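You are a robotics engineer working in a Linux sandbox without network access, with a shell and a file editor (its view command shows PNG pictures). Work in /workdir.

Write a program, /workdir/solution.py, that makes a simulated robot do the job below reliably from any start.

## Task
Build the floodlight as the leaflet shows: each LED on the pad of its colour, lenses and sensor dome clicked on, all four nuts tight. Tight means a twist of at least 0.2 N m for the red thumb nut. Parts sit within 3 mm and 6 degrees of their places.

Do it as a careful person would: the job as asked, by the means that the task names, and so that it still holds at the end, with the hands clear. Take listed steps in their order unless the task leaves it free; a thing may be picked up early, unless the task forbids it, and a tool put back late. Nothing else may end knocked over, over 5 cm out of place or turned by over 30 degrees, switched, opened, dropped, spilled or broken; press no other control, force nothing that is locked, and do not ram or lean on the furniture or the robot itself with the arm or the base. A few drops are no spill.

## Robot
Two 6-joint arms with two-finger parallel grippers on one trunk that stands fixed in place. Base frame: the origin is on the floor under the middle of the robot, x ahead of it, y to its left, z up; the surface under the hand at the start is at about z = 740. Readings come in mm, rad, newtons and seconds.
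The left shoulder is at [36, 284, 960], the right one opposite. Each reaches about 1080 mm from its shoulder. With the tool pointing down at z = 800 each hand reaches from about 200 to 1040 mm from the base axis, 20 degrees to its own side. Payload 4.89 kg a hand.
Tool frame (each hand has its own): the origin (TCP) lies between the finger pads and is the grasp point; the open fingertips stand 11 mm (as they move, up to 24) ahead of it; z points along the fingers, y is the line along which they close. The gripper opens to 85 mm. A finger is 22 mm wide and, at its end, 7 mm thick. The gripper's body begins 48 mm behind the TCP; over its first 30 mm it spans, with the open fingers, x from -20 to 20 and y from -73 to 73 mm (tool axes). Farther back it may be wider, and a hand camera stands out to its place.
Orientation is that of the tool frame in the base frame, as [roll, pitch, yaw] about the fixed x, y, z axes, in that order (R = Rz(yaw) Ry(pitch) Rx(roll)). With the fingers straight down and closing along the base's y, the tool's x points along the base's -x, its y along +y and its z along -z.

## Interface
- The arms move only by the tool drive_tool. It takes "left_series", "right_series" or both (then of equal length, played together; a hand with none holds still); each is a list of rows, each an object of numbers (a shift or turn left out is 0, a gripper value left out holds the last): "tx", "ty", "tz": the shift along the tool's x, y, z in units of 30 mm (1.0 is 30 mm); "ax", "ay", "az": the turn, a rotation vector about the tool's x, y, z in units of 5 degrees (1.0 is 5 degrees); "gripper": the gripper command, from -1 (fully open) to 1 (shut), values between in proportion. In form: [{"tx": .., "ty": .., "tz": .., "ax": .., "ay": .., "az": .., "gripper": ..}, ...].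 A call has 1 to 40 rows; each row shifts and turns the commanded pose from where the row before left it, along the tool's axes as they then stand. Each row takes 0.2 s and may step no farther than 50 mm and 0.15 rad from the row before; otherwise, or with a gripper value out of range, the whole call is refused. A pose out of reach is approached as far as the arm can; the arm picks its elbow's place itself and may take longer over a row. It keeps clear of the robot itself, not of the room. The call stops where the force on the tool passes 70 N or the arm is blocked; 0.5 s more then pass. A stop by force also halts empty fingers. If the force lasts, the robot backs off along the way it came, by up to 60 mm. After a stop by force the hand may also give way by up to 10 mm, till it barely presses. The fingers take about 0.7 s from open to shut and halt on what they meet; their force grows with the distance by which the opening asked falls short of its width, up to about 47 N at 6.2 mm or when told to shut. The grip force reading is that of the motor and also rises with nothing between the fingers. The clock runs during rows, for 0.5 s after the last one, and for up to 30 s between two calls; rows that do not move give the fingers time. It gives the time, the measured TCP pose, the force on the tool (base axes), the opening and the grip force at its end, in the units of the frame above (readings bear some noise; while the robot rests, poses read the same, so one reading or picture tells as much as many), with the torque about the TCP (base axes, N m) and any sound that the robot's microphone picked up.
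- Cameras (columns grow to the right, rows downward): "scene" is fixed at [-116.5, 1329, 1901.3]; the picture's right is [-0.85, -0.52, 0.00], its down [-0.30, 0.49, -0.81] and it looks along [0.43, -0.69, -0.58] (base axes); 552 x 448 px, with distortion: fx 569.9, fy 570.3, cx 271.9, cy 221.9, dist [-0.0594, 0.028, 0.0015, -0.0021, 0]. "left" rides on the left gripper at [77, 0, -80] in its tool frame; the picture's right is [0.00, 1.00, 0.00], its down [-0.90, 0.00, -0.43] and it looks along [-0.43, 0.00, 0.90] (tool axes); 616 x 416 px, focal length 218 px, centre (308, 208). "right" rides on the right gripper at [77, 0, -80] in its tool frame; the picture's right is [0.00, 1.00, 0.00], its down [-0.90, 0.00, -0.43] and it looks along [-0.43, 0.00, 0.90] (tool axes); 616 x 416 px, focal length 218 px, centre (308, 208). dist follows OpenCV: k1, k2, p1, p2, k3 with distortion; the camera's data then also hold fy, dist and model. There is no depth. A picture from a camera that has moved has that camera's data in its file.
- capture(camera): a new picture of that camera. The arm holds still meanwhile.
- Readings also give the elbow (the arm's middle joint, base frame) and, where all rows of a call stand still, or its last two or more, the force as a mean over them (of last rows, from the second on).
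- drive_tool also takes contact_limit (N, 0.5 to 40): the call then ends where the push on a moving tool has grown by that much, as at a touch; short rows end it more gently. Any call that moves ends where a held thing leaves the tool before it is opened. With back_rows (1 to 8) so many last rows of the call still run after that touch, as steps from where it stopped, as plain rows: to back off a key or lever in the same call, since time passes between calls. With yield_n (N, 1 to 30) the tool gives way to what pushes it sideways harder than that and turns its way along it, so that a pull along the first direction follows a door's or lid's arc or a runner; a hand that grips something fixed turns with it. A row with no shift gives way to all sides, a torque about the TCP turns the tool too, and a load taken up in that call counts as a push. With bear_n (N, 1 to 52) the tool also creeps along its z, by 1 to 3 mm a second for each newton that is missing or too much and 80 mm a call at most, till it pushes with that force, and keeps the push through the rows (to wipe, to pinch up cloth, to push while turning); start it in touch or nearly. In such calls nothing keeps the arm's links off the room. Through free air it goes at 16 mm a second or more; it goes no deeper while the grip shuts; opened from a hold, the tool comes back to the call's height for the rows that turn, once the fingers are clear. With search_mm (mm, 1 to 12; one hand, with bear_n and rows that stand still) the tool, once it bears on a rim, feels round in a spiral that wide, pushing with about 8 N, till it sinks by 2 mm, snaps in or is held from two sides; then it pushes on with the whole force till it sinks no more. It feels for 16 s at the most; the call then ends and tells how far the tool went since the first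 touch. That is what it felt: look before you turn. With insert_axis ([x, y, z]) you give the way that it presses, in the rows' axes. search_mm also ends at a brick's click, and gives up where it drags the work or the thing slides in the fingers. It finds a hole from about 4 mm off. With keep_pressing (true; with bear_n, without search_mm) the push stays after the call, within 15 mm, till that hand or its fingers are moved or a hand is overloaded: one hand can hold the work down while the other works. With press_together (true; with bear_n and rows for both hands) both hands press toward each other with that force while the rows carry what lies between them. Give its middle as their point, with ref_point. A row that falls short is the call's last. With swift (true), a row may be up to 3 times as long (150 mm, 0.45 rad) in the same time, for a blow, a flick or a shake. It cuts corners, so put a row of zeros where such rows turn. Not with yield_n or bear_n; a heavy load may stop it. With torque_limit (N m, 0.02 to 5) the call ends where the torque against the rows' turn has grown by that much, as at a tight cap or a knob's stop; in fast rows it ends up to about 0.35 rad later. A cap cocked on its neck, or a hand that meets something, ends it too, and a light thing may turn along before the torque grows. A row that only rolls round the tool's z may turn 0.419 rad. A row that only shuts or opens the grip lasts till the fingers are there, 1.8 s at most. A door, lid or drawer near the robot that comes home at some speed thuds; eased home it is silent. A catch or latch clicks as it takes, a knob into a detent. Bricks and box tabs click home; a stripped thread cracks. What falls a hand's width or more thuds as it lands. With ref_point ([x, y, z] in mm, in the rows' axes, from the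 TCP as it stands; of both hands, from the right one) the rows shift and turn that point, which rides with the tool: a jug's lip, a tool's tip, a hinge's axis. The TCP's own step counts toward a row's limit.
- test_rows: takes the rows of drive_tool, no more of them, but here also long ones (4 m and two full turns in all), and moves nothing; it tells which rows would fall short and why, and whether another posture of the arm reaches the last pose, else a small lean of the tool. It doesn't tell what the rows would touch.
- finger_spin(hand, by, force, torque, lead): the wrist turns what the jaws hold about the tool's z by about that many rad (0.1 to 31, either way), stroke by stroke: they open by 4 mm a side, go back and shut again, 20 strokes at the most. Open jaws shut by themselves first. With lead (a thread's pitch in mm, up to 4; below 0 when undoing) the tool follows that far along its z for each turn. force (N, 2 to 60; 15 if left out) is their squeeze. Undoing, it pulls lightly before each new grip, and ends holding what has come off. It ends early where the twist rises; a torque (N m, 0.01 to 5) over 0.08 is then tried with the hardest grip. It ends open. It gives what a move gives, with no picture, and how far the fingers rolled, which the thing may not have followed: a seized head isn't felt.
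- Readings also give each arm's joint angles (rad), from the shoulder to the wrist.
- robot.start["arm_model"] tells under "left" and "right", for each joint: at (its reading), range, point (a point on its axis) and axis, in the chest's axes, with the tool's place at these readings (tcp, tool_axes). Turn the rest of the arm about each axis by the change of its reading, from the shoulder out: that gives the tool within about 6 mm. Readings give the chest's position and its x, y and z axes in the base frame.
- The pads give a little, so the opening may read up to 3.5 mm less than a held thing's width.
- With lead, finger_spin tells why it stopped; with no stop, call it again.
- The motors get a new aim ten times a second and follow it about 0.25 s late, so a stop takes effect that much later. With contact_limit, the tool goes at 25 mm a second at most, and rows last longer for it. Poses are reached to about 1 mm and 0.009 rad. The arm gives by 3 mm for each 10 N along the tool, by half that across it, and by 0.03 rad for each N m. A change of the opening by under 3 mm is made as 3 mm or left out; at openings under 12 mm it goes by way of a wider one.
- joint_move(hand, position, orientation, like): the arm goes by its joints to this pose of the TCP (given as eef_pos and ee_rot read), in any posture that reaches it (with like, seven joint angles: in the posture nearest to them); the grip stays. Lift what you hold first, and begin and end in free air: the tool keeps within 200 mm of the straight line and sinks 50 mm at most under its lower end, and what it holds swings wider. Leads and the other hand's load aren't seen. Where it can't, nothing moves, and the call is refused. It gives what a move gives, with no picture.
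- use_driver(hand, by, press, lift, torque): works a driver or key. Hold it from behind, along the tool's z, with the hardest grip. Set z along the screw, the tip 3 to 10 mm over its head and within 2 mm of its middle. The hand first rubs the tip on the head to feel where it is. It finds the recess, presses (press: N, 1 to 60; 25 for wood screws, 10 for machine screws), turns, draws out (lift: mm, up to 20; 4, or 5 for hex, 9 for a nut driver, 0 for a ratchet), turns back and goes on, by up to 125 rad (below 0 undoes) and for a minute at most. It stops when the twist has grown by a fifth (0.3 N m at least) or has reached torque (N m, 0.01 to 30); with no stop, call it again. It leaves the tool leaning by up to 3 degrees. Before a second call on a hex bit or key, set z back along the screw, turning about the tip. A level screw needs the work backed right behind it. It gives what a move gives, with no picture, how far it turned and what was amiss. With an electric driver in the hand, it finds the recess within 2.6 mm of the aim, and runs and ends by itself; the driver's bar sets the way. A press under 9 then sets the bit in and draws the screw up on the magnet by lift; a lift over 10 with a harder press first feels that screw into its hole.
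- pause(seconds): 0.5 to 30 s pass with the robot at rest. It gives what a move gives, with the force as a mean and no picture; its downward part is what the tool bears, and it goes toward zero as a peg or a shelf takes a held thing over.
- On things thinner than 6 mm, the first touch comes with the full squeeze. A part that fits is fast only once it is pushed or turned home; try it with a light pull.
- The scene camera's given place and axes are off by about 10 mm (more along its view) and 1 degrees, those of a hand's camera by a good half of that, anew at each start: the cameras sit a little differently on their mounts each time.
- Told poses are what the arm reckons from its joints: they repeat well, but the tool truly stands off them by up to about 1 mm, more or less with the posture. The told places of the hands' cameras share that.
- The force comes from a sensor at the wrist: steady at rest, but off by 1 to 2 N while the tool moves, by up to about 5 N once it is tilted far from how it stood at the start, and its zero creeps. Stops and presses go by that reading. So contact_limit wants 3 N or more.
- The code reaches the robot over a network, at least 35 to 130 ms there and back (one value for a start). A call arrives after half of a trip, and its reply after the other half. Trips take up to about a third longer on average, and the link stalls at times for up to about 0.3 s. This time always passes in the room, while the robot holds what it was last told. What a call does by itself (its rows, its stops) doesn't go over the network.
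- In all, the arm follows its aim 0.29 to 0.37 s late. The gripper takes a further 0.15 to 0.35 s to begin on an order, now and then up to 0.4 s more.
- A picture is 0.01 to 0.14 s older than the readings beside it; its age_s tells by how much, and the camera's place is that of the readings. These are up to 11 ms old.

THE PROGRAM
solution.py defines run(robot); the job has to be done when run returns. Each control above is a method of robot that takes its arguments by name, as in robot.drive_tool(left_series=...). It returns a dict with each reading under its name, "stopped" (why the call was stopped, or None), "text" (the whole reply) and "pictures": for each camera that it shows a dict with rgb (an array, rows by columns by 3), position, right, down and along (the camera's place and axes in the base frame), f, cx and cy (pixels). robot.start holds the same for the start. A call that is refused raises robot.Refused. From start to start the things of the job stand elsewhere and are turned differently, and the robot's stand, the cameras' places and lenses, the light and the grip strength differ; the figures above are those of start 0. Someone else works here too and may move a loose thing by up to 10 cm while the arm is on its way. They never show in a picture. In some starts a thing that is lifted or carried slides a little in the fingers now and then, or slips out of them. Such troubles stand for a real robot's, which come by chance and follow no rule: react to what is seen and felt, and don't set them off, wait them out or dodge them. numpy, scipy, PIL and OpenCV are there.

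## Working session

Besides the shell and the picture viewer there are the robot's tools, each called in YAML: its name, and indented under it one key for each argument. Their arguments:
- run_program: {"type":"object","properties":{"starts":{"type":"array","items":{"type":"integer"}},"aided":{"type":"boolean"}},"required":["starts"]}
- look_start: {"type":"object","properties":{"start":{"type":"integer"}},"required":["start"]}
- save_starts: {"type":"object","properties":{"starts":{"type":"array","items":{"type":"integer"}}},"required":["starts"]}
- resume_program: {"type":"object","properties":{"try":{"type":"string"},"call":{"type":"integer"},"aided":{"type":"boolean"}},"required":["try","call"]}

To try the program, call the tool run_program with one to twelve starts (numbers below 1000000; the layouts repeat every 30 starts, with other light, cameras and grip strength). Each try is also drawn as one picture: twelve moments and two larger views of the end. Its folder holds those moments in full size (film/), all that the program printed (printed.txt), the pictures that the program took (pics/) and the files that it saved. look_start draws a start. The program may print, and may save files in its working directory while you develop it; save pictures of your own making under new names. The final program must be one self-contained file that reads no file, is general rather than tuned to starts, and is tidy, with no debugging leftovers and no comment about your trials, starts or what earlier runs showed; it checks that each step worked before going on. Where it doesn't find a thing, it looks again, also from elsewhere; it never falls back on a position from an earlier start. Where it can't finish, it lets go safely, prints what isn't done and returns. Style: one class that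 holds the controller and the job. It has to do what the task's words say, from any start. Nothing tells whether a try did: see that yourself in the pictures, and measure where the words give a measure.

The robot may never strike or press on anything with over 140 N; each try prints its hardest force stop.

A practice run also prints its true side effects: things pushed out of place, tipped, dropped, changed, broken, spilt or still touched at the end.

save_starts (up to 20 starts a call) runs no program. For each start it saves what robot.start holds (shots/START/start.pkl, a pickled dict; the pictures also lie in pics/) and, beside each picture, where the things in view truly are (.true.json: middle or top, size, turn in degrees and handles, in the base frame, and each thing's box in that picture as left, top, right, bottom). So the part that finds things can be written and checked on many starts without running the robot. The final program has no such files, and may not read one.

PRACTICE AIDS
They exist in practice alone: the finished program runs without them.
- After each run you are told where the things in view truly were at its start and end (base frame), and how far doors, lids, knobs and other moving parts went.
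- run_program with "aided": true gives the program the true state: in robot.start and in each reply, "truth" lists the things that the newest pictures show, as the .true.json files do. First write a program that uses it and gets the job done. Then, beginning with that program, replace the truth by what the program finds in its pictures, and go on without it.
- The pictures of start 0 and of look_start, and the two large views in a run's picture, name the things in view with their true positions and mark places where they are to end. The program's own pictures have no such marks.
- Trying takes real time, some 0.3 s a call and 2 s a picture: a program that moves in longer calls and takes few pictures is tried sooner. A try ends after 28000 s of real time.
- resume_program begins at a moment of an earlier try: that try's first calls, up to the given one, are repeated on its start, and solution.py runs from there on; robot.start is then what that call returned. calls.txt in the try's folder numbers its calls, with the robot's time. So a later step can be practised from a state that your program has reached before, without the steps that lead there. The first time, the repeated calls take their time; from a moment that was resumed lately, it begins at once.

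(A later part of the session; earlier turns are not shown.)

```bash
cd /workdir/dev && cat p5.py
```

```text
# ---------------------------------------------------------------- the controller and the job

TABLE = 740.0
SURVEY = [(480, 330, 0.0), (480, 110, 0.0), (600, -10, 0.0), (720, 110, 0.0), (800, 250, 0.15), (720, 330, 0.0)]
SURVEY_SHIFTS = [(0, 0), (45, 40), (-50, -40), (-45, 45), (40, -45)]
ROUND_THE_BASE = [(0, 0, 150, 0.0, 0.0), (0, 0, 150, 1.75, 0.0), (-20, 40, 240, 0.87, 0.0),
                  (-20, -40, 240, -0.87, 0.0), (0, 0, 150, -1.75, 0.0), (-70, 0, 150, 0.0, 0.6)]
LOOK_HEIGHT = 160.0
SLIDE_PER_PIXEL = 0.75
NUT_TORQUE = 0.3
TRIES = 10


class Builder:
    """Drives the arms and builds the floodlight. A step that goes wrong raises RuntimeError.

    A part is either fitted, on the list of loose ones, the load, or gone: out of the hand, and not looked at since.
    """

    def __init__(self, robot):
        self.robot, self.reading = robot, robot.start
        self.bias = {hand: np.zeros(3) for hand in SIDE}
        self.aim = {hand: self.frame(hand) for hand in SIDE}
        self.mount = {hand: np.zeros(6) for hand in SIDE}
        self.scans = dict.fromkeys(SIDE, 0)
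        self.room = Record(table=TABLE, ys=(-2000, 2000), leaflet=None)
        self.base = self.load = self.gone = self.busy = None
        self.slots, self.loose, self.tried = [], [], []
        self.fast = False

    # ------------------------------------------------------------ readings

    def frame(self, hand):
        return Record(place=self.reading[hand + "_eef_pos"] - self.bias[hand],
                      axes=Rotation.from_euler("xyz", self.reading[hand + "_ee_rot"]).as_matrix())

    def pose(self, hand):
        frame = self.frame(hand)
        yaw = np.arctan2(-frame.axes[0, 1], frame.axes[1, 1])
        return unwound(hand, [*frame.place, yaw, np.arcsin(frame.axes[:, 2] @ about_z(yaw)[:, 0])])

    def opening(self, hand):
        return self.reading[hand + "_grip_width"]

    def push(self, hand):
        return self.reading[hand + "_force"][2]

    def stopped_by(self, words):
        return words in str(self.reading["stopped"])

    def note(self, reply):
        self.reading = reply
        self.fast |= "snap" in str(reply.get("heard"))

    def look(self, hand):
        frame = self.frame(hand)
        picture = self.robot.capture(camera=hand)["pictures"][hand]
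        picture = {**picture, "position": picture["position"] - self.bias[hand]}
        return register(make_view(picture, hand, frame.place, frame.axes, self.opening(hand)), self.mount[hand])

    # ------------------------------------------------------------ motion

    def drive(self, hand, rows, **options):
        self.note(self.robot.drive_tool(**{hand + "_series": rows}, **options))

    def track(self, hand, aim, stopped):
        """Reckons the commanded pose, from which the next rows start, out of the aim and the reading."""
        frame = self.frame(hand)
        shift, swing = frame.place - aim.place, Rotation.from_matrix(aim.axes.T @ frame.axes).as_rotvec()
        self.aim[hand] = Record(place=frame.place if stopped or np.abs(shift).max() > 3 else aim.place + 0.6 * shift,
                                axes=frame.axes if np.abs(swing).max() > 0.02 else aim.axes @ turn(0.15 * swing))

    def follow(self, hand, poses, **options):
        """Drives the tool through poses, a row for each. Tells whether it got to the end."""
        aim, rows = self.aim[hand], []
        for pose in poses:
            goal = Record(place=pose[:3], axes=tool_axes(*pose[3:]))
            shift = (goal.place - aim.place) @ aim.axes / 30
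            swing = Rotation.from_matrix(aim.axes.T @ goal.axes).as_rotvec(degrees=True) / 5
            rows.append(dict(zip(("tx", "ty", "tz", "ax", "ay", "az"), map(float, [*shift, *swing]))))
            aim = goal
        for first in range(0, len(rows), 40):
            self.drive(hand, rows[first:first + 40], **options)
            if self.reading["stopped"]:
                break
        self.track(hand, aim, self.reading["stopped"])
        self.check_load(hand)
        return not self.reading["stopped"] and np.linalg.norm(self.frame(hand).place - aim.place) < 12

    def check_load(self, hand):
        if self.load and (self.stopped_by("left the tool") or self.opening(hand) < self.load.least):
            self.let_go(hand)
            raise RuntimeError(f"the {self.gone.kind} part has slipped out of the fingers")

    def grip(self, hand, opening):
        self.drive(hand, [{"gripper": float(np.clip(1 - 2 * opening / 85, -1, 1))}])

    def hurdles(self):
        """What a travelling hand stays over, allowing for loose parts wherever they may lie by now."""
        if self.load:
            return block(self.room.table + 5) + self.things() + [
                np.add(row, [0, 0, 0, 0, 0, WANDER, -5]) for part in self.loose for row in prisms(part, bodies(part))]
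        tallest = max([KINDS[slot.kind].height for slot in self.open_slots()], default=0.0)
        things = block(self.room.table + (STUD_TOP + 14 + KINDS[self.gone.kind].height if self.gone else tallest))
        if self.base:
            things += prisms(self.base, [square(PLATE_HALF + 3, 0, STUD_TOP + 14)])
        return things + (self.things() if self.room.leaflet else [])

    def travel(self, hand, goal, opening=None):
        """Takes a hand through free air to a pose or over it, once the other hand is out of the way."""
        if self.busy not in (None, hand):
            self.park(self.busy)
        self.busy = hand
        if opening is not None and abs(opening - self.opening(hand)) > 1.5:
            self.rise(hand)
            self.grip(hand, opening)
        for _ in range(2):
            if self.follow(hand, route(hand, self.pose(hand), unwound(hand, goal), self.opening(hand), self.load,
                                       self.hurdles(), self.room)):
                return
            if not self.stopped_by("left the tool"):
                break
        raise RuntimeError(f"the {hand} arm did not get to its goal: {self.reading['stopped']}")

    def rise(self, hand):
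        """Lifts a hand straight up until it is over all that stands near."""
        pose, hurdles = self.pose(hand), self.hurdles()
        height = max(headroom(discs(hand, pose, opening, self.load), hurdles, 14, 6) for opening in (0, 85))
        if height:
            self.travel(hand, raised(pose, height + 4))

    def park(self, hand):
        self.travel(hand, [430, 360 * SIDE[hand], self.room.table + 310, 0, 0])
        self.busy = None

    def lower(self, hand, pose, step=5.0):
        """Goes to a pose slowly, stopping at a touch. Tells whether it got there."""
        return self.follow(hand, spaced([self.pose(hand), pose], step)[1:], contact_limit=4)

    def settle(self, hand, pose):
        """Gets to a pose exactly; the hop upward takes the servos out of their dead band."""
        for _ in range(4):
            miss = self.pose(hand) - pose
            if np.linalg.norm(miss[:2]) < 0.4 and abs(miss[2]) < 1.5 and np.abs(miss[3:]).max() < 0.006:
                return
            self.follow(hand, [raised(pose, 3), pose])

    def feel(self, hand, pose, height):
        """Comes down on a pose from a height. Gives how far over it the tool met something, and the idle force."""
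        if not self.lower(hand, raised(pose, height)):
            return self.pose(hand)[2] - pose[2], self.push(hand) - 8
        self.settle(hand, raised(pose, height))
        idle = self.push(hand)
        self.lower(hand, raised(pose, -4), 1.5)
        return self.pose(hand)[2] - pose[2], idle

    def ease(self, hand, idle):
        """Takes the push off the tool without leaving what it rests on."""
        for _ in range(3):
            push = self.push(hand) - idle
            if push > 4:
                self.drive(hand, [{"tz": float(-0.3 * (push - 2) / 30)}])
        self.track(hand, self.aim[hand], True)

    def press(self, hand, idle, forces, **options):
        """Pushes down harder and harder till something clicks or the tool sinks on without a click."""
        start = self.pose(hand)[2]
        for force in forces:
            if not self.fast and self.pose(hand)[2] > start - 3:
                self.drive(hand, [{}] * 4, bear_n=force, **options)
        if options:
            self.aim[hand] = self.frame(hand)
        self.ease(hand, idle)
        self.check_load(hand)

    # ------------------------------------------------------------ what stands where

    def open_slots(self):
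        return [slot for slot in self.slots if not slot.done]

    def next_slot(self):
        """Within a step of the leaflet, the slots that are hardest to reach come first."""
        return min(self.open_slots(), key=lambda slot: (slot.step, -slot.middle[0]))

    def exposed_slots(self):
        """The slots whose parts sit loosely, with nothing on top."""
        return [slot for slot in self.slots if slot.done and slot.kind in (*LEDS, "reflector") and any(
            other.step == slot.step + 1 and (other.middle == slot.middle).all() for other in self.open_slots())]

    def doubt(self):
        for slot in self.slots:
            slot.doubted = True

    def seat(self, slot):
        """A slot's part as it is to sit."""
        place = placed(np.r_[slot.middle, SEATS[slot.kind].seat], self.base)
        return Record(kind=slot.kind, place=place, yaw=self.base.yaw)

    def fitted(self):
        return [self.seat(slot) for slot in self.slots if slot.done]

    def top_edges(self, slot):
        """The edges of what now lies on top at a slot."""
        names = [other.kind for other in self.slots if other.done and (other.middle == slot.middle).all()]
        return moved(fitted_edges(names[-1]) if slot.done else slot.under, slot.middle)

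    def things(self, *but):
        """Prisms round all that stands on the table, save some parts."""
        parts = [part for part in self.loose + self.fitted() if not any(part is other for other in but)]
        return (prisms(self.base, base_bodies()) + leaflet_prisms(self.room)
                + [row for part in parts for row in prisms(part, bodies(part))])

    def obstacles(self, *but):
        """All that a hand may meet when it comes down, save some parts."""
        return self.things(*but) + block(3000, ys=(-2000, self.room.ys[0]))

    def entry(self, hand, seat, load):
        """The best pose from which a hand can set its load on a seat, or None."""
        poses = tool_poses(hand, load, seat.place, seat.yaw + QUARTER * np.arange(4))
        merit = merits(hand, poses, SEATS[seat.kind].entry + 4, KINDS[seat.kind].width + 10,
                       leaflet_prisms(self.room), self.room.table)
        return poses[merit.argmax()] if np.isfinite(merit.max()) else None

    def takers(self, seat):
        """The hands that reach a seat."""
        kind = KINDS[seat.kind]
        load = Record(kind=seat.kind, offset=-UP * (kind.tips + tip_length(kind.width)), yaw=0.0, lean=0.0)
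        return [hand for hand in SIDE if self.entry(hand, seat, load) is not None]

    # ------------------------------------------------------------ getting to know the table

    def scan(self, hand):
        """Views of a hand's half of the table, from other places each time."""
        dx, dy = SURVEY_SHIFTS[self.scans[hand] % len(SURVEY_SHIFTS)]
        self.scans[hand] += 1
        views = []
        for x, y, lean in SURVEY:
            self.travel(hand, [x + dx, (y + dy) * SIDE[hand], self.room.table + 270, 0, lean], 85)
            views.append(self.look(hand))
        return views

    def scan_all(self):
        return [view for hand in sorted(SIDE, key=lambda hand: hand != self.busy) for view in self.scan(hand)]

    def calibrate_hand(self, hand):
        """Scans with a hand, and finds on the base the errors of its height and its camera's mount. Gives the views."""
        views, about = self.scan(hand), np.array([750, 0, self.room.table])
        guesses = [find_pads(register(view, np.zeros(6), 12), about, 300) for view in views]
        guess = max(filter(None, guesses), key=lambda found: found.score, default=None)
        if guess is None:
            raise RuntimeError("the base is not in sight")
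        middle = np.array([min(guess.place[0] + 10, 770), guess.place[1], self.room.table, 0, 0])
        for offset in ROUND_THE_BASE:
            self.travel(hand, middle + offset)
            views.append(self.look(hand))
        base = calibrate(views, guess, self.room.table)
        if base is None:
            raise RuntimeError("the views of the base do not agree")
        self.base = base
        error = UP * self.touch_plate(hand)
        self.bias[hand] += error
        self.aim[hand].place = self.aim[hand].place - error
        views = [changed(view, told_place=view.told_place - error, tcp=view.tcp - error) for view in views]
        self.base = calibrate(views, base, self.room.table) or base
        self.mount[hand] = self.base.mount
        return [register(view, self.mount[hand]) for view in views]

    def touch_plate(self, hand):
        """By how much a hand feels the base's plate too high, before its two near pads."""
        spot = placed(np.array([-PAD_PITCH - 30, 0, PLATE_TOP + tip_length(0)]), self.base)
        pose = unwound(hand, [*spot, self.base.yaw - SIDE[hand] * QUARTER, 0])
        self.travel(hand, pose, 0)
        height, _ = self.feel(hand, pose, 8)
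        self.rise(hand)
        if abs(height) > 3.5:
            raise RuntimeError("the base's plate is not felt where it is seen")
        return height

    def make_out_room(self, views):
        room = find_room(views, self.room.table)
        if room is None:
            views += self.scan_all()
            raise RuntimeError("the table and the leaflet cannot be made out")
        self.room = room

    def get_bearings(self):
        for hand in SIDE:
            self.attempt(self.park, hand)
        views = [view for hand in SIDE for view in self.attempt(self.calibrate_hand, hand)]
        self.slots = leaflet_slots(self.base.pads)
        self.attempt(self.make_out_room, views)
        self.loose = find_parts(views, self.room, self.base, KINDS)

    # ------------------------------------------------------------ looking again

    def look_round(self, spot):
        """Close views of a spot from all sides."""
        hand = max(SIDE, key=lambda hand: SIDE[hand] * spot[1] + 60 * (hand == self.busy))
        views = []
        for yaw in posture(hand, np.r_[spot, 0, 0]).heading + np.linspace(-2.4, 2.4, 5):
            x, y, _ = spot - about_z(yaw) @ [60, 0, 0]
            self.travel(hand, [max(x, 330), y, self.room.table + 140, yaw, 0], 85)
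            views.append(self.look(hand))
        return views

    def look_for(self, name, spot):
        """The best match near a spot for a part that is not on the list."""
        for _ in range(2):
            part = find_again(self.look_round(spot), name, spot, self.loose + self.fitted(), self.room, self.base)
            if part.score < LEAST_SCORE or np.linalg.norm((part.place - spot)[:2]) < 60:
                break
            spot = part.place
        return part

    def leads(self, name):
        """Where a missing part may be: where it was last, then wherever a scan shows its looks."""
        if self.gone and self.gone.kind == name:
            yield self.gone.place
        views = unexplained(self.scan_all(), name, self.loose + self.fitted(), self.room, self.base)
        middle, span = np.mean([self.room.xs, self.room.ys], axis=1), np.ptp(self.room.ys) / 2
        yield from blobs(views, name, middle, span, self.room.table, 6, 110)

    def track_down(self, name):
        """A missing part: the first sure match, or else the best of all."""
        matches = []
        for spot in self.leads(name):
            matches.append(self.look_for(name, spot))
            if matches[-1].score > SURE_SCORE:
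                break
        if not any(match.score > LEAST_SCORE for match in matches):
            raise RuntimeError(f"a {name} part is not in sight")
        return max(matches, key=lambda match: match.score)

    def take_stock(self):
        """Strikes those parts off the list that are not where it says."""
        seen = find_parts(self.scan_all(), self.room, self.base, KINDS)
        self.loose = [part for part in self.loose if is_stray(part) or any(
            other.kind == part.kind and np.linalg.norm(other.place - part.place) < 10 for other in seen)]

    def account(self):
        """Finds the parts that are missing from the list, and sets those that lie askew upright on the table."""
        for _ in range(TRIES):
            counts = Counter(slot.kind for slot in self.open_slots()) - Counter(part.kind for part in self.loose)
            strays = [part for part in self.loose if is_stray(part)]
            if counts:
                self.loose.append(self.track_down(self.gone.kind if self.gone else next(iter(counts))))
                self.gone = None
            elif strays:
                self.shift_aside(strays, SIDE)
            else:
                return
        raise RuntimeError("a part does not stay upright")

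    def look_over(self, hand, slot):
        self.travel(hand, [*self.seat(slot).place[:2], self.room.table + LOOK_HEIGHT, self.base.yaw, 0], 0)
        return self.look(hand)

    def find_base(self, views, slot, span, least):
        """Finds the base anew by what lies on top while a slot is being filled. Tells whether it did."""
        shown = [s for s in self.slots if s.step == slot.step or s.kind in ("front", "nut") and s.done]
        base = fit(views, [edge for s in shown for edge in self.top_edges(s)], self.base, span, span / 200)
        if base.score > least:
            self.base.place[:2], self.base.yaw = base.place[:2], base.yaw
        return base.score > least

    def sight(self, hand, slot):
        """A slot's seat as a hand's camera shows it. If it looks wrong, the fitted parts are in doubt."""
        view = self.look_over(hand, slot)
        if not self.find_base([view], slot, 14, SOUND_MATCH):
            if not self.find_base(self.look_round(self.base.place)[::2], slot, 110, 0.5):
                raise RuntimeError("the base is not where it was")
            view = self.look_over(hand, slot)
        seat = self.seat(slot)
        under = fit([view], slot.under, Record(place=np.r_[seat.place[:2], self.room.table], yaw=seat.yaw), 1.5)
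        if under.score < SOUND_MATCH:
            self.doubt()
        elif np.linalg.norm((under.place - seat.place)[:2]) < 2.5:
            seat.place[:2] = under.place[:2]
        return seat
```

```bash
cd /workdir/dev && cat p6.py
```

```text
    # ------------------------------------------------------------ taking and moving parts

    def grasps_of(self, parts, leans, *but):
        """The ways of either hand to take one of these parts, the best first; some others may be thought away."""
        found = [grasp for part in parts for hand in SIDE
                 for grasp in grasps(hand, part, leans, self.obstacles(part, *but), self.room.table, self.tried)]
        return sorted(found, key=lambda g: np.linalg.norm(g.part.place - self.base.place) / 150 - g.merit)

    def forget(self, part):
        self.loose, self.gone = [other for other in self.loose if other is not part], part

    def take_aim(self, grasp):
        """Looks at an upright part closely. Gives the grasp's pose for it as it stands, or None if it has moved."""
        part, kind = grasp.part, KINDS[grasp.part.kind]
        seen = fit([self.look(grasp.hand)], kind.edges, part, 14, 0.15 if kind.square else 0.0)
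        if seen.score < SOUND_MATCH:
            if part.confirmed:
                return grasp.pose
            self.forget(part)
            raise RuntimeError(f"the {part.kind} part is not where it was")
        shifted, turned = np.linalg.norm(seen.place - part.place), seen.yaw - part.yaw
        along = turned * flat_sided(part.kind)
        pose = np.r_[seen.place + about_z(along) @ (grasp.pose[:3] - part.place), grasp.pose[3:] + [along, 0]]
        part.place, part.yaw = seen.place, seen.yaw
        return pose if shifted + abs(turned) * kind.half < 5 else None

    def pick(self, grasp):
        """Takes a part. Gives False if it stands too far off for this grasp."""
        hand, part, kind = grasp.hand, grasp.part, KINDS[grasp.part.kind]
        self.travel(hand, raised(grasp.pose, grasp.lift), grasp.opening)
        free = self.lower(hand, raised(grasp.pose, grasp.lift))
        pose = grasp.pose if is_stray(part) or not free else self.take_aim(grasp)
        if pose is None:
            return False
        self.forget(part)
        self.tried.append(pose)
        if free:
            self.settle(hand, raised(pose, grasp.lift))
        short, width = (7, min(kind.width, kind.height)) if is_stray(part) else (2, kind.width)
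        if not (free and self.lower(hand, pose) or self.pose(hand)[2] < pose[2] + short):
            raise RuntimeError(f"the fingers met something on the way to the {part.kind} part")
        asked = width - 3 if part.kind == "reflector" and not is_stray(part) else max(width - 10, 0)
        least = max(width - 4.5, asked + 1.2)
        self.grip(hand, asked)
        if not least < self.opening(hand) < kind.width + 2:
            self.grip(hand, grasp.opening)
            raise RuntimeError(f"the fingers did not close on the {part.kind} part")
        self.load = changed(hold(grasp, self.pose(hand)), part=part, least=least, view=self.look(hand))
        self.gone, self.fast = None, False
        if is_stray(part):
            self.turn_up(hand, grasp.swing)
        return True

    def turn_up(self, hand, swing):
        """Lifts a stray part gently, since it may be caught on something, and swings it toward upright."""
        pose = self.pose(hand)
        if not self.follow(hand, spaced([pose, raised(pose, 20)], 5)[1:], contact_limit=10):
            self.let_go(hand)
            raise RuntimeError(f"the {self.gone.kind} part is caught on something")
        if swing:
            self.travel(hand, raised(pose, 35))
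            self.travel(hand, self.pose(hand) + [0, 0, 0, 0, swing])

    def held(self, hand):
        """The load as it now stands."""
        pose, load = self.pose(hand), self.load
        return Record(kind=load.kind, place=pose[:3] + about_z(pose[3]) @ load.offset, yaw=pose[3] + load.yaw)

    def let_go(self, hand):
        self.gone, self.load = self.held(hand), None
        self.grip(hand, KINDS[self.gone.kind].width + 8)

    def free_pose(self, hand, takers, keep_out):
        """A pose that sets the load on a free spot of the table where one of these hands can take it."""
        kind, radius, table = KINDS[self.load.kind], extent(self.load.kind), self.room.table
        obstacles = self.obstacles() + keep_out
        spots = box(np.arange(max(380, self.room.xs[0] + radius + 30), 900, 15), np.arange(-405, 420, 15), [table])
        room = clearance(np.c_[spots, np.full(len(spots), radius)][:, None], obstacles)
        upright = np.c_[spots + UP * 100, np.zeros((len(spots), 2))]
        excess = np.min([posture(taker, upright).excess * (SIDE[taker] * spots[:, 1] > radius - CROSSING)
                         for taker in takers], axis=0)
        wanted = 80 if is_stray(self.load.part) else 35
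        cost = (np.linalg.norm(spots - self.pose(hand)[:3], axis=1) - 12 * np.minimum(room, wanted)
                + 3 * np.maximum(excess, -2 * wanted))
        for index in np.argsort(cost):
            if excess[index] < -25 and room[index] > kind.half - radius:
                yaws = np.radians(np.arange(0, 360, 15))
                poses = tool_poses(hand, self.load, spots[index], yaws)
                shapes = [outline_discs(changed(self.load, place=spots[index], yaw=yaw)) for yaw in yaws]
                merit = merits(hand, poses, 40, kind.width + 10, obstacles, table)
                merit[clearance(np.array(shapes), obstacles) < 3] = -np.inf
                if np.isfinite(merit.max()):
                    return poses[merit.argmax()]
        raise RuntimeError(f"there is no room to put the {self.load.kind} part down")

    def put_down(self, hand, takers, keep_out=()):
        """Sets the load on the table. It goes back on the list if it is known to stand upright there."""
        pose, upright = self.free_pose(hand, takers, list(keep_out)), not is_stray(self.load.part)
        self.travel(hand, pose)
        height, idle = self.feel(hand, pose, 8)
        self.ease(hand, idle)
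        self.let_go(hand)
        if upright and abs(height) < 2.5:
            self.gone.place[2] = self.room.table
            self.loose, self.gone = self.loose + [changed(self.gone, confirmed=False)], None
        self.rise(hand)

    def push_aside(self, part):
        """Pushes a part to where it has more room. Tells whether there was a way to."""
        push = max((shove(hand, part, self.obstacles(part), self.room.table) for hand in SIDE), key=lambda p: p.merit)
        if np.isinf(push.merit):
            return False
        self.travel(push.hand, push.line[0], 0)
        self.forget(part)
        if self.lower(push.hand, push.line[0]):
            self.lower(push.hand, push.line[-1])
        self.rise(push.hand)
        return True

    def make_room(self, part, keep_out):
        """Frees a part that no hand can take: moves a neighbour, pushes the part, or gives up a fitted neighbour."""
        def apart(other):
            return np.linalg.norm((other.place - part.place)[:2]) - extent(other.kind)

        (x, y, _), reach = part.place, KINDS[part.kind].half + 100
        near = sorted((other for other in self.loose if other is not part and apart(other) < reach), key=apart)
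        if self.grasps_of([part], LEANS, *near):
            for other in sorted(near, key=lambda other: not self.grasps_of([part], LEANS, other)):
                if self.grasps_of([other], LEANS):
                    yard = block(self.room.table + 1, (x - reach, x + reach), (y - reach, y + reach))
                    return self.shift_aside([other], SIDE, [*keep_out, *yard])
        if self.push_aside(part):
            return
        slot = min(self.exposed_slots(), key=lambda slot: apart(self.seat(slot)), default=None)
        if slot is None or apart(self.seat(slot)) > 60:
            self.forget(part)
            raise RuntimeError(f"no hand can take the {part.kind} part")
        slot.done, self.gone = False, self.seat(slot)

    def shift_aside(self, parts, takers, keep_out=()):
        """Moves one of these parts to a free spot, or works toward that."""
        ways = self.grasps_of(parts, LEANS)
        if not ways:
            self.make_room(parts[0], keep_out)
        elif self.pick(ways[0]):
            self.put_down(ways[0].hand, takers, keep_out)

    def clear_surroundings(self):
        """Moves away the nuts and the dome where the floodlight, once it has grown, would keep the hands from them."""
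        self.account()
        tower = self.obstacles(*self.loose) + prisms(self.base, [square(PLATE_HALF + 3, 0, STUD_TOP)])
        for part in [part for part in self.loose if part.kind in ("nut", "dome")]:
            if not any(grasps(hand, part, [0.0], tower, self.room.table) for hand in SIDE):
                if self.grasps_of([part], LEANS):
                    self.shift_aside([part], SIDE)
                    self.account()

    def pull_base(self):
        """Draws the base toward the robot by its lip until a hand reaches each stud with some reach to spare."""
        def shortfall():
            seats = [self.seat(slot) for slot in self.slots if slot.kind == "nut"]
            return next((way for way in range(-10, 150, 2) if all(
                self.takers(changed(seat, place=seat.place - [way, 0, 0])) for seat in seats)), 150) + 10

        for _ in range(2 * TRIES):
            self.account()
            way, (x, y, _) = shortfall(), self.base.place
            if way <= 6:
                return
            track = block(self.room.table + 1, (x - PLATE_HALF - way - 8, x), (y - PLATE_HALF - 5, y + PLATE_HALF + 5))
            in_way = [part for part in self.loose if clearance(outline_discs(part), track) < 0]
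            if in_way:
                self.shift_aside(in_way[:1], SIDE, track)
                continue
            hand = "left" if y > 0 else "right"
            hook = placed(np.array([10 - LIP_INSIDE, 0, PLATE_TOP + 1.5 + tip_length(0)]), self.base)
            pose = unwound(hand, [*hook, self.base.yaw - SIDE[hand] * QUARTER, 0])
            self.travel(hand, pose, 0)
            if self.lower(hand, raised(pose, 10)):
                self.settle(hand, raised(pose, 10))
                self.lower(hand, pose)
                self.follow(hand, spaced([pose, pose - [way + 4, 0, 0, 0, 0]], 4)[1:], contact_limit=25)
                self.base.place[0] += self.pose(hand)[0] - pose[0] + 4
                self.follow(hand, [self.pose(hand) + [3, 0, 0, 0, 0]])
            self.sight(hand, self.slots[0])
        raise RuntimeError("the base stays out of reach")

    # ------------------------------------------------------------ fitting parts

    def bring(self, slot):
        """Takes a part upright with a hand that reaches a slot's seat with it, and sets it there."""
        for _ in range(TRIES):
            self.account()
            self.inspect(slot.step)
            seat, parts = self.seat(slot), [part for part in self.loose if part.kind == slot.kind]
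            takers = self.takers(seat)
            grasp = next((g for g in self.grasps_of(parts, [0.0]) if (g.hand in takers or slot.kind == "shell")
                          and self.entry(g.hand, seat, hold(g, g.pose)) is not None), None)
            if grasp is None:
                self.shift_aside(parts, takers)
                continue
            seat = self.sight(grasp.hand, slot)
            self.inspect(slot.step)
            if self.pick(grasp):
                return self.set_in(grasp.hand, seat)
        raise RuntimeError(f"no {slot.kind} part could be taken")

    def set_in(self, hand, seat):
        """Lets the load down on its seat, feels for the way in if it rests too high, and lets go."""
        name, fits = seat.kind, SEATS[seat.kind]
        pose = self.entry(hand, seat, self.load)
        if pose is None:
            raise RuntimeError(f"the {hand} hand does not reach the seat of the {name} part")
        self.travel(hand, raised(pose, fits.entry))
        view = self.look(hand)
        inside = fits.loose + min(SLIDE_PER_PIXEL * drift(self.load.view, view, self.load.part), 3)
        if name == "shell":
            held, along = self.held(hand), about_z(pose[3])[:, 0]
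            seen = fit([view], KINDS[name].edges, held, 7)
            if seen.score > SOUND_MATCH:
                pose[:3] -= along * ((seen.place - held.place) @ along)
        height, idle = self.feel(hand, pose, fits.entry)
        for options in ({}, {"search_mm": 3}):
            if inside < height < fits.entry:
                self.press(hand, idle, [10], **options)
                height = self.pose(hand)[2] - pose[2]
        if not (-3 < height < inside + 1.5 or self.fast):
            raise RuntimeError(f"the {name} part does not go into its seat")
        if name in CLICKING:
            self.press(hand, idle, (15, 25, 35))
        self.ease(hand, idle)
        if name == "nut":
            self.gone, self.load = self.held(hand), None
            self.screw_down(hand, pose)
        else:
            self.let_go(hand)

    def screw_down(self, hand, seated):
        """Spins a nut down its stud until the twist has risen to the torque."""
        for _ in range(TRIES):
            self.note(self.robot.finger_spin(hand=hand, by=31, lead=THREAD_PITCH, torque=NUT_TORQUE))
            self.aim[hand], self.fast = self.frame(hand), self.stopped_by("torque")
            if self.reading["stopped"] or self.pose(hand)[2] < seated[2] - 2:
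                return

    def probe(self, part):
        """Feels with the fingertips by how much a part's top is too high. Gives that and the idle force."""
        kind, felt = KINDS[part.kind], []
        for aside in (82.5 * SIDE[self.busy], -82.5 * SIDE[self.busy]) if part.kind == "shell" else (0.0,):
            spot = changed(part, place=placed(np.array([0, aside, 0]), part))
            hand = min(self.takers(spot) or SIDE, key=lambda hand: hand != self.busy)
            pose = np.r_[spot.place + UP * (kind.height + tip_length(kind.probe)), self.base.yaw, 0]
            self.travel(hand, pose, kind.probe)
            felt.append(self.feel(hand, pose, 4))
        return max(felt, key=lambda touch: abs(touch[0]))

    def fasten(self, hand, part, height, idle):
        """With the fingertips on a part that is in its seat: presses it home, or takes a nut anew and tightens it."""
        if part.kind in CLICKING:
            return self.press(hand, idle, (20, 30, 40, 47, 52))
        kind = KINDS[part.kind]
        seated = np.r_[part.place + UP * (kind.tips + tip_length(kind.width)), self.base.yaw, 0]
        self.travel(hand, seated, kind.width + 10)
        if self.lower(hand, raised(seated, max(height, 0))):
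            self.screw_down(hand, seated)

    def check(self, slot):
        """Looks at a part that has been set in, feels its height and makes it fast. Tells whether it is home."""
        name, view = slot.kind, self.look_over(self.busy, slot)
        self.find_base([view], slot, 14, SOUND_MATCH)
        part = seat = self.seat(slot)
        seen = fit([view], seated_edges(name), seat, 10, 0.1 if KINDS[name].square else 0.0)
        if seen.score > SOUND_MATCH:
            part = changed(seen, kind=name)
        elif not self.fast:
            return False
        height, idle = self.probe(part)
        seen = fit([view], seated_edges(name), changed(part, place=part.place + UP * height), 6)
        centred = np.linalg.norm((seen.place - seat.place)[:2]) < (3 if name == "nut" else 1.5)
        inside = -2.5 < height < (SEATS[name].loose + 0.8 if centred else HOME)
        if inside and (name == "nut" and height > HOME + 1 or name in (*CLICKING, "nut") and not self.fast):
            self.fasten(self.busy, part if name in CLICKING else seat, height, idle)
            height, _ = self.probe(part)
        self.rise(self.busy)
        home = -2.5 < height < HOME + self.fast and (self.fast or name != "nut")
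        if inside and name == "nut" and not home:
            raise RuntimeError("the nut is on its stud, but not tight")
        return home

    def inspect(self, step):
        """Checks the fitted parts that are in doubt, and that all steps before this one still stand."""
        for slot in self.exposed_slots():
            if slot.doubted:
                self.fast = False
                slot.done, slot.doubted = self.check(slot), False
                if not slot.done:
                    self.gone = self.seat(slot)
                    self.account()
        if self.next_slot().step < step:
            raise RuntimeError(f"a {self.next_slot().kind} part has to be fitted anew")

    def fill_next(self):
        """Fits the next part; one that has left the hand close to its seat may be there already."""
        slot, gone = self.next_slot(), self.gone
        if not (gone and gone.kind == slot.kind and np.linalg.norm((gone.place - self.seat(slot).place)[:2]) < 40):
            self.clear_surroundings()
            self.bring(slot)
        if not self.check(slot):
            self.account()
            raise RuntimeError(f"the {slot.kind} part did not sit right")
        slot.done, slot.doubted, self.gone = True, False, None

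    # ------------------------------------------------------------ the job

    def make_safe(self):
        """Puts down what is held and lifts the hand clear."""
        if self.load:
            self.put_down(self.busy, [self.busy])
        if self.busy:
            self.rise(self.busy)

    def attempt(self, action, *arguments):
        """Does a step, and does it again if it goes wrong; every other time after a new look at the table."""
        for failures in range(TRIES):
            try:
                self.make_safe()
                if self.loose and failures in range(2, TRIES, 2):
                    self.take_stock()
                return action(*arguments)
            except (RuntimeError, ValueError, self.robot.Refused) as trouble:
                print(f"Trying again: {trouble}.")
                self.doubt()
        raise RuntimeError("the step failed each time")

    def build(self):
        self.get_bearings()
        self.attempt(self.pull_base)
        for _ in range(len(self.slots) + TRIES):
            self.attempt(self.fill_next)
            if not self.open_slots():
                return
        raise RuntimeError("the parts do not stay in their seats")

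    def withdraw(self):
        """Lets down whatever is still held right where it is, and takes the hand out of the way."""
        if self.load:
            self.lower(self.busy, raised(self.pose(self.busy), -150))
            self.let_go(self.busy)
        if self.busy:
            self.park(self.busy)

    def run(self):
        try:
            self.build()
            print("The floodlight is built.")
        except RuntimeError as trouble:
            missing = ", ".join(slot.kind for slot in self.open_slots()) or "all parts"
            print(f"Stopped: {trouble}. Not fitted: {missing}.")
        for action in (self.make_safe, self.withdraw):
            try:
                action()
            except (RuntimeError, self.robot.Refused) as trouble:
                print(f"Trouble while taking the hands clear: {trouble}.")


def run(robot):
    Builder(robot).run()
```

```bash
cd /workdir/dev && cat p1.py
```

```text
"""Builds the floodlight of the leaflet with two arms and their hand cameras.

Lengths are in mm, angles in rad. A part's place is the middle of its underside.
A pose of the tool is (x, y, z, yaw, lean); the line along which the fingers close stays level.
"""
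from collections import Counter
from types import SimpleNamespace as Record

import cv2
import numpy as np
from scipy.ndimage import maximum_filter1d, uniform_filter1d
from scipy.optimize import least_squares
from scipy.spatial.transform import Rotation

SIDE = {"left": 1.0, "right": -1.0}
UP = np.array([0.0, 0.0, 1.0])
CORNERS = np.array([(-1.0, -1.0), (1.0, -1.0), (1.0, 1.0), (-1.0, 1.0)])
QUARTER = np.pi / 2

# The base, with heights over the table.
PLATE_HALF, PLATE_TOP, LIP_INSIDE = 85.0, 30.0, 76.5
PAD_PITCH, PAD_HALF = 36.0, 16.0
STUD_PITCH, STUD_TOP, THREAD_PITCH = 68.0, 92.0, 1.0
LEAFLET_WIDTH, LEAFLET_DEPTH, LEAFLET_SLOPE = 420.0, 150.0, np.tan(np.radians(60))


# ---------------------------------------------------------------- geometry

def turn(vector):
    return Rotation.from_rotvec(vector).as_matrix()


def about_z(angle):
    return turn(np.multiply.outer(angle, UP))


def wrap(angle, period=2 * np.pi):
    return (angle + period / 2) % period - period / 2


def unit(vectors):
    return vectors / np.linalg.norm(vectors, axis=-1, keepdims=True)


def tool_axes(yaw, lean):
    """Fingers down; a positive lean swings them away from the camera's side."""
    return about_z(yaw) @ turn(np.multiply.outer(lean, [0.0, -1.0, 0.0])) @ np.diag([-1.0, 1.0, -1.0])


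def tip_length(opening):
    """How far the fingertips stand ahead of the TCP."""
    return np.sqrt(53.7 ** 2 - (opening / 2 - 7.0) ** 2) - 29.4


def ring(radius, *heights, middle=(0.0, 0.0)):
    angles = np.arange(48) * np.pi / 24
    circle = middle + radius * np.c_[np.cos(angles), np.sin(angles)]
    return np.array([(x, y, z) for z in heights for x, y in circle])


def square(half, *heights):
    return np.array([(x, y, z) for z in heights for x, y in CORNERS * half])


def box(xs, ys, zs):
    return np.array([(x, y, z) for x in xs for y in ys for z in zs], float)


def lathe(*profile, square=False, middle=(0.0, 0.0)):
    """The mesh of a round or square body. Its profile runs from the underside round the outside to the top,
    as (half width, height, whether the band up to the next point has the part's looks)."""
    halves, heights, marked = np.array(profile, float).T
    outline = ring(1, 0)[::2]
    outline /= np.linalg.norm(outline, np.inf if square else 2, axis=1, keepdims=True)
    return Record(points=halves[:, None, None] * outline + heights[:, None, None] * UP + [*middle, 0],
                  marked=marked[:-1, None] > 0)


def axes_of(thing):
    """A thing stands upright at its yaw, unless it is a stray with axes of its own."""
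    return thing.axes if hasattr(thing, "axes") else about_z(thing.yaw)


def placed(points, thing):
    """Points of a thing's own frame in the robot's frame."""
    return thing.place + points @ axes_of(thing).T


def changed(record, **changes):
    return Record(**{**vars(record), **changes})


# ---------------------------------------------------------------- the parts

def led(colour):
    tint, other = ("bluer", "redder") if colour == "cool" else ("redder", "bluer")
    return Record(count=2, half=18.0, square=True, height=12.0, width=36.0, waist=6.0, tips=5.5, probe=14.0,
                  level=12.0, zones=[(colour, 13, 17.5), ("not " + colour, 28, 32)],
                  edges=[(square(18.3, 7, 12), colour)], seated=[(square(18, 11), tint), (ring(12, 11), other)],
                  looks=colour,
                  meshes=[lathe((0, 0, 0), (18, 0, 0), (18, 4, 1), (18, 12, 1), (11, 12, 0), square=True),
                          lathe((11, 12, 0), (0, 12, 0))])


WINDOWS = [ring(22, 3, middle=middle) for middle in CORNERS * PAD_PITCH]
WALLS = [box((-84, 84), (81, 84), (0, 46)) @ about_z(k * QUARTER) for k in range(4)]
RIM = [(ring(25, 25, 32), "light"), (ring(22.5, 32), "dark")]

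# half, square, height: the outline. width, waist, tips: what the fingers hold, its height and that of their tips.
# probe: the opening with which the fingertips feel the top. zones: what lies how far from the middle
# as seen from above at the level. edges: convex bodies, each with the shade that is stronger inside.
# seated: its edges on the base, where they differ. looks: the class of its pixels. meshes: its shape.
KINDS = {
    "shell": Record(count=1, half=84.0, square=True, height=46.0, width=3.0, waist=32.0, tips=28.0, probe=0.0,
                    level=46.0, zones=[("dark", 81, 84), ("not dark", 0, 45), ("not dark", 104, 110)],
                    edges=[(square(84, 0, 46), "slate")],
                    looks="dark", meshes=[lathe((84, 0, 1), (84, 46, 1), (81, 46, 1), (81, 0, 0), square=True)]),
    "front": Record(count=1, half=86.0, square=True, height=17.0, width=20.0, waist=10.0, tips=5.0, probe=0.0,
                    level=3.0, zones=[("dark", 62, 84), ("not dark", 22, 50), ("not dark", 90, 96)],
                    edges=[(square(86, 0, 3), "dark")] + [(window, "light") for window in WINDOWS],
                    looks="dark",
                    meshes=[lathe((86, 3, 1), (62, 3, 0), square=True), lathe((10, 3, 0), (10, 17, 0), (0, 17, 0)),
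                            *(lathe((22, 3, 0), (0, 3, 0), middle=middle) for middle in CORNERS * PAD_PITCH)]),
    "cool": led("cool"),
    "warm": led("warm"),
    "nut": Record(count=4, half=13.0, square=False, height=14.0, width=26.0, waist=9.5, tips=3.5, probe=10.0,
                  level=11.0, zones=[("red", 4, 11), ("not red", 19, 24)],
                  edges=[(ring(12.1, 5, 14), "red"), (ring(3.2, 14), "dark")],
                  looks="red",
                  meshes=[lathe((3, 0, 1), (7, 0, 1), (7, 5, 1), (12.5, 5, 1), (12.5, 14, 1), (3, 14, 0))]),
    "lens": Record(count=4, half=25.0, square=False, height=11.0, width=50.0, waist=7.0, tips=4.0, probe=38.0,
                   level=11.0, zones=[("dark", 20, 24), ("not dark", 0, 14), ("not dark", 30, 34)],
                   edges=[(ring(24.8, 3, 11), "dark")],
                   looks="narrow",
                   meshes=[lathe((22, 0, 1), (22, 3, 1), (24.7, 3, 1), (24.7, 11, 1), (19, 9.5, 0), (19.6, 1, 0))]),
    "reflector": Record(count=4, half=25.0, square=False, height=32.0, width=50.0, waist=28.5, tips=22.0, probe=38.0,
                        level=32.0, zones=[("grey", 12, 23), ("not dark", 12, 23), ("not grey", 31, 36)],
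                        edges=RIM, seated=RIM + 2 * [(ring(8, 4), "dark")],
                        looks="shiny",
                        meshes=[lathe((0, 0, 1), (11.5, 0, 1), (11.5, 7, 0), (25, 25, 1), (25, 32, 1), (22.5, 32, 1),
                                      (0, 32, 0))]),
    "dome": Record(count=1, half=15.0, square=False, height=24.0, width=30.0, waist=7.0, tips=4.0, probe=0.0,
                   level=16.0, zones=[("white", 0, 11), ("not grey", 21, 26)],
                   edges=[(np.r_[ring(15, 0, 19), ring(8, 22.7)], "light")], looks="white",
                   meshes=[lathe((10, 0, 1), (15, 0, 1), (14.8, 19, 1), (0, 24, 0))]),
}


# seat: the height of a fitted part. entry: how much higher it has to be to move sideways.
# loose: the most by which it is higher once it has found its way in, but is not yet made fast.
SEATS = {
    "cool": Record(seat=30.0, entry=9.0, loose=1.3),
    "warm": Record(seat=30.0, entry=9.0, loose=1.3),
    "reflector": Record(seat=35.0, entry=12.0, loose=2.0),
    "lens": Record(seat=64.0, entry=8.0, loose=2.2),
    "shell": Record(seat=30.0, entry=70.0, loose=3.5),
    "front": Record(seat=76.0, entry=23.0, loose=3.0),
    "nut": Record(seat=79.7, entry=17.0, loose=8.0),
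    "dome": Record(seat=80.5, entry=17.0, loose=3.0),
}
HOME = 1.6  # the most by which a fitted part's top is felt too high
LEDS, CLICKING, LARGE = ("cool", "warm"), ("lens", "dome"), ("shell", "front")


def moved(edges, middle, height=0.0):
    return [(body + [*middle, height], name) for body, name in edges]


def seated_edges(name):
    """The edges of a part as it looks on the base."""
    return getattr(KINDS[name], "seated", KINDS[name].edges)


def fitted_edges(name):
    return moved(seated_edges(name), (0, 0), SEATS[name].seat)


def leaflet_slots(pads):
    """The places of the parts, step by step as in the leaflet; 'under' is what an empty one looks like."""
    stacks, studs, middle = CORNERS * PAD_PITCH, CORNERS * STUD_PITCH, np.zeros((1, 2))
    stud = [(ring(3, 80, STUD_TOP - 0.5), "light")]
    steps = [(pads, stacks, [[(square(PAD_HALF, PLATE_TOP), colour)] for colour in pads]),
             (["reflector"] * 4, stacks, [fitted_edges(colour) for colour in pads]),
             (["lens"] * 4, stacks, [fitted_edges("reflector")] * 4),
             (["shell"], middle, [sum((moved(fitted_edges("lens"), m) for m in stacks), [])]),
             (["front"], middle, [sum((moved(stud, m) for m in studs), [])]),
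             (["nut"] * 4, studs, [stud] * 4),
             (["dome"], middle, [[(ring(9.8, 90.5, 92.7), "light")]])]
    return [Record(step=step, kind=name, middle=place, under=under, done=False, doubted=False)
            for step, columns in enumerate(steps) for name, place, under in zip(*columns)]


def bodies(part):
    """Convex pieces that make up a part."""
    kind = KINDS[part.kind]
    if part.kind == "shell":
        return WALLS
    if part.kind == "front":
        return [square(kind.half, 0, 3), ring(10, 3, kind.height)]
    return [(square if kind.square else ring)(kind.half, 0, kind.height)]


def surface(name):
    return np.concatenate([mesh.points.reshape(-1, 3) for mesh in KINDS[name].meshes])


def is_stray(part):
    return hasattr(part, "axes")


def base_bodies():
    return [square(PLATE_HALF, 0, PLATE_TOP + 5)] + [ring(3, PLATE_TOP, STUD_TOP, middle=m)
                                                     for m in CORNERS * STUD_PITCH]


def leaflet_body(leaflet, table):
    foot = box([leaflet.x], leaflet.ys, [table])
    return np.r_[foot, foot + [LEAFLET_DEPTH, 0, 0], foot + [LEAFLET_DEPTH, 0, LEAFLET_DEPTH * LEAFLET_SLOPE]]


# ---------------------------------------------------------------- pictures

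def gripper_bodies(opening):
    """Convex pieces of the gripper that its camera sees, in tool axes."""
    tip, half = tip_length(opening), opening / 2
    pieces = [box((-20, 20), (-30, 30), (-46, -80))]
    for s in (-1, 1):
        pieces.append(box((-11, 11), (s * half, s * (half + 7.5)), (tip, tip - 38)))
        pieces.append(box((-8, 8), (s * half, s * (half + 14)), (tip - 6, tip - 38)))
        pieces.append(np.r_[box((-17, 17), (s * (half - 1), s * (half + 27)), (tip - 37, tip - 48)),
                            box((-20, 20), (s * 5, s * 78), (-62, -80))])
    return pieces


def make_view(picture, hand, tcp, axes, opening):
    """A hand camera's picture, its colours divided by the table's."""
    told = np.array([picture["right"], picture["down"], picture["along"]], float).T
    rgb = picture["rgb"].astype(np.float32)
    r, g, b = rgb[:240:2, ::2].reshape(-1, 3).T
    beige = (r > 0.93 * g) & (r < 1.45 * g) & (b < 0.93 * g) & (b > 0.6 * g) & (g > 50)
    table = np.median(np.c_[r, g, b][beige] if beige.sum() > 500 else rgb.reshape(-1, 3), axis=0)
    return Record(colour=(rgb / table).astype(np.float32), told_axes=Rotation.from_matrix(told).as_matrix(),
                  told_place=np.array(picture["position"], float), focal=picture["f"],
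                  centre=np.array([picture["cx"] - 0.5, picture["cy"] - 0.5]),
                  hand=hand, tcp=tcp, tool=axes, opening=opening)


def camera_pose(view, mount):
    """True axes and place of a camera, given the error of its mount."""
    return view.told_axes @ turn(mount[3:]), view.told_place + view.told_axes @ mount[:3]


def project(view, points):
    local = (points - view.place) @ view.axes
    return local[..., :2] / np.maximum(local[..., 2:], 1.0) * view.focal + view.centre


def paint_out(view, points, grow=2, filled=True):
    """Marks the pixels behind a convex body, or only along its outline, as useless."""
    hull = cv2.convexHull(np.round(project(view, points)).astype(np.int32))
    cv2.polylines(view.clear, [hull], True, 0, 2 * grow + 1)
    if filled:
        cv2.fillConvexPoly(view.clear, hull, 0)


def masked(views, pieces, filled=True):
    """Copies of views in which convex bodies are painted out."""
    views = [changed(view, clear=view.clear.copy()) for view in views]
    for view in views:
        for piece in pieces:
            paint_out(view, piece, filled=filled)
    return views


def register(view, mount, grow=2):
    """Gives a view its true camera pose and the mask of what the gripper hides."""
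    view.axes, view.place = camera_pose(view, mount)
    view.clear = np.ones(view.colour.shape[:2], np.uint8)
    for piece in gripper_bodies(view.opening):
        paint_out(view, view.tcp + piece @ view.tool.T, grow)
    return view


def flatten(view, xs, ys, height):
    """The view laid on a level plane, and where that is valid."""
    grid = np.stack([*np.meshgrid(xs, ys, indexing="ij"), np.full((len(xs), len(ys)), height)], -1)
    u, v = np.moveaxis(project(view, grid).astype(np.float32), -1, 0)
    colour = cv2.remap(view.colour, u, v, cv2.INTER_LINEAR, borderMode=cv2.BORDER_REPLICATE)
    return colour, cv2.remap(view.clear, u, v, cv2.INTER_NEAREST) > 0


def blurred(image, sigma):
    return cv2.GaussianBlur(image, (0, 0), sigma)


def shade(colour, name):
    """How strongly each pixel has the named shade."""
    r, g, b = np.moveaxis(colour, -1, 0)
    if name in ("light", "dark"):
        return np.log(b + 0.3) * (0.5 if name == "light" else -0.5)
    if name == "slate":
        return 1.5 * shade(colour, "cool") - 0.5 * np.log(r + 0.3)
    if name in ("bluer", "redder"):
        return (b - r) * (0.35 if name == "bluer" else -0.35)
    return {"cool": b - r, "warm": r - b, "red": r - g}[name] / (r + g + b + 0.3)


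def has(colour, name):
    """Which pixels belong to the named class."""
    if name.startswith("not "):
        return ~has(colour, name[4:])
    r, g, b = np.moveaxis(colour, -1, 0)
    cool = shade(colour, "cool")
    return {"cool": lambda: cool > 0.2,
            "warm": lambda: (cool < -0.17) & (g > 0.45 * r),
            "red": lambda: (g < 0.45 * r) & (r > 0.3),
            "dark": lambda: (np.maximum(r, b) < 0.6) & (g > 0.6 * r),
            "grey": lambda: (cool > 0.028) & (cool < 0.2),
            "white": lambda: (cool > 0.028) & (cool < 0.2) & (b > 1.0),
            "shiny": lambda: blurred(np.abs(np.log((b + 0.3) / blurred(b + 0.3, 2))), 2) > 0.05,
            "narrow": lambda: has(colour, "dark") & (
                cv2.morphologyEx(np.log(blurred(g, 0.7) + 0.15), cv2.MORPH_BLACKHAT, np.ones((21, 21))) > 0.15),
            "table": lambda: (np.abs(cool) < 0.028) & (g > 0.5)}[name]()


# ---------------------------------------------------------------- calibration on the base's pads

def pad_middles(base):
    return placed(np.c_[CORNERS * PAD_PITCH, np.full(4, PLATE_TOP)], base)


def find_pads(view, middle, span):
    """The best square of two warm and two cool pads near a place on the table."""
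    step = 2.0
    xs, ys = (np.arange(c - span - 70, c + span + 70, step) for c in middle[:2])
    colour, valid = flatten(view, xs, ys, middle[2] + PLATE_TOP)
    tint = cv2.blur(shade(colour, "warm") * valid, (15, 15))
    best = Record(score=0.0)
    for yaw in np.radians(np.arange(-45, 45, 5)):
        shifts = np.round(CORNERS * PAD_PITCH @ about_z(yaw)[:2, :2].T / step).astype(int)
        pads = np.sort([np.roll(tint, -shift, (0, 1)) for shift in shifts], axis=0)
        score = np.minimum(-pads[1], pads[2])
        i, j = np.unravel_index(score.argmax(), score.shape)
        if score[i, j] > best.score:
            best = Record(score=score[i, j], place=np.array([xs[i], ys[j], middle[2]]), yaw=yaw)
    return best if best.score > 0.15 else None


def sight_pads(view, base):
    """(index, pixel, warm) for each pad that a view shows whole."""
    step, sightings = 0.5, []
    offsets = np.arange(-40, 40.1, step)
    for index, (x, y, z) in enumerate(pad_middles(base)):
        colour, valid = flatten(view, x + offsets, y + offsets, z)
        tint = colour[..., 0] - colour[..., 2]
        inner, outer = np.median(tint[70:91, 70:91]), np.median(tint)
        _, labels, stats, middles = cv2.connectedComponentsWithStats(
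            ((tint - (inner + outer) / 2) * np.sign(inner - outer) > 0).astype(np.uint8))
        blob = labels[80, 80]
        whole = valid[cv2.dilate((labels == blob).astype(np.uint8), np.ones((7, 7))) > 0].all()
        if blob and whole and abs(np.sqrt(stats[blob, 4]) * step - 2 * PAD_HALF) < 2.5:
            dy, dx = offsets[0] + middles[blob] * step
            sightings.append((index, project(view, np.array([x + dx, y + dy, z])), inner > outer))
    return sightings


def calibrate(views, base, table=None):
    """Error of a camera's mount and the base's pose, from its pads as seen from several sides."""
    def misses(v):
        pads = pad_middles(Record(place=v[6:9], yaw=v[9]))
        out = [v[:3] / 60, v[3:6] * 10, [0.0 if table is None else (v[8] - table) * 5]]
        for view, sightings in zip(views, seen):
            view.axes, view.place = camera_pose(view, v[:6])
            out += [project(view, pads[index]) - pixel for index, pixel, _ in sightings]
        return np.concatenate(out)

    values = np.r_[np.zeros(6), base.place, base.yaw]
    seen = []
    for view in views:
        guess = find_pads(register(view, values[:6], 12), base.place, 50)
        if guess:
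            guess.yaw = base.yaw
        seen.append(sight_pads(view, guess) if guess else [])
    for _ in range(3):
        fit = least_squares(misses, values, loss="soft_l1", f_scale=0.3, x_scale="jac")
        values = fit.x
        base = Record(place=values[6:9], yaw=values[9], mount=values[:6])
        seen = [sight_pads(register(view, base.mount), base) for view in views]
    votes = [sum(1 if warm else -1 for i, _, warm in sum(seen, []) if i == index) for index in range(4)]
    base.pads = ["warm" if vote > 0 else "cool" for vote in votes]
    sound = sum(len(s) >= 2 for s in seen) >= 5 and np.percentile(np.abs(fit.fun), 90) < 0.6
    return base if sound and base.pads.count("warm") == 2 else None
```

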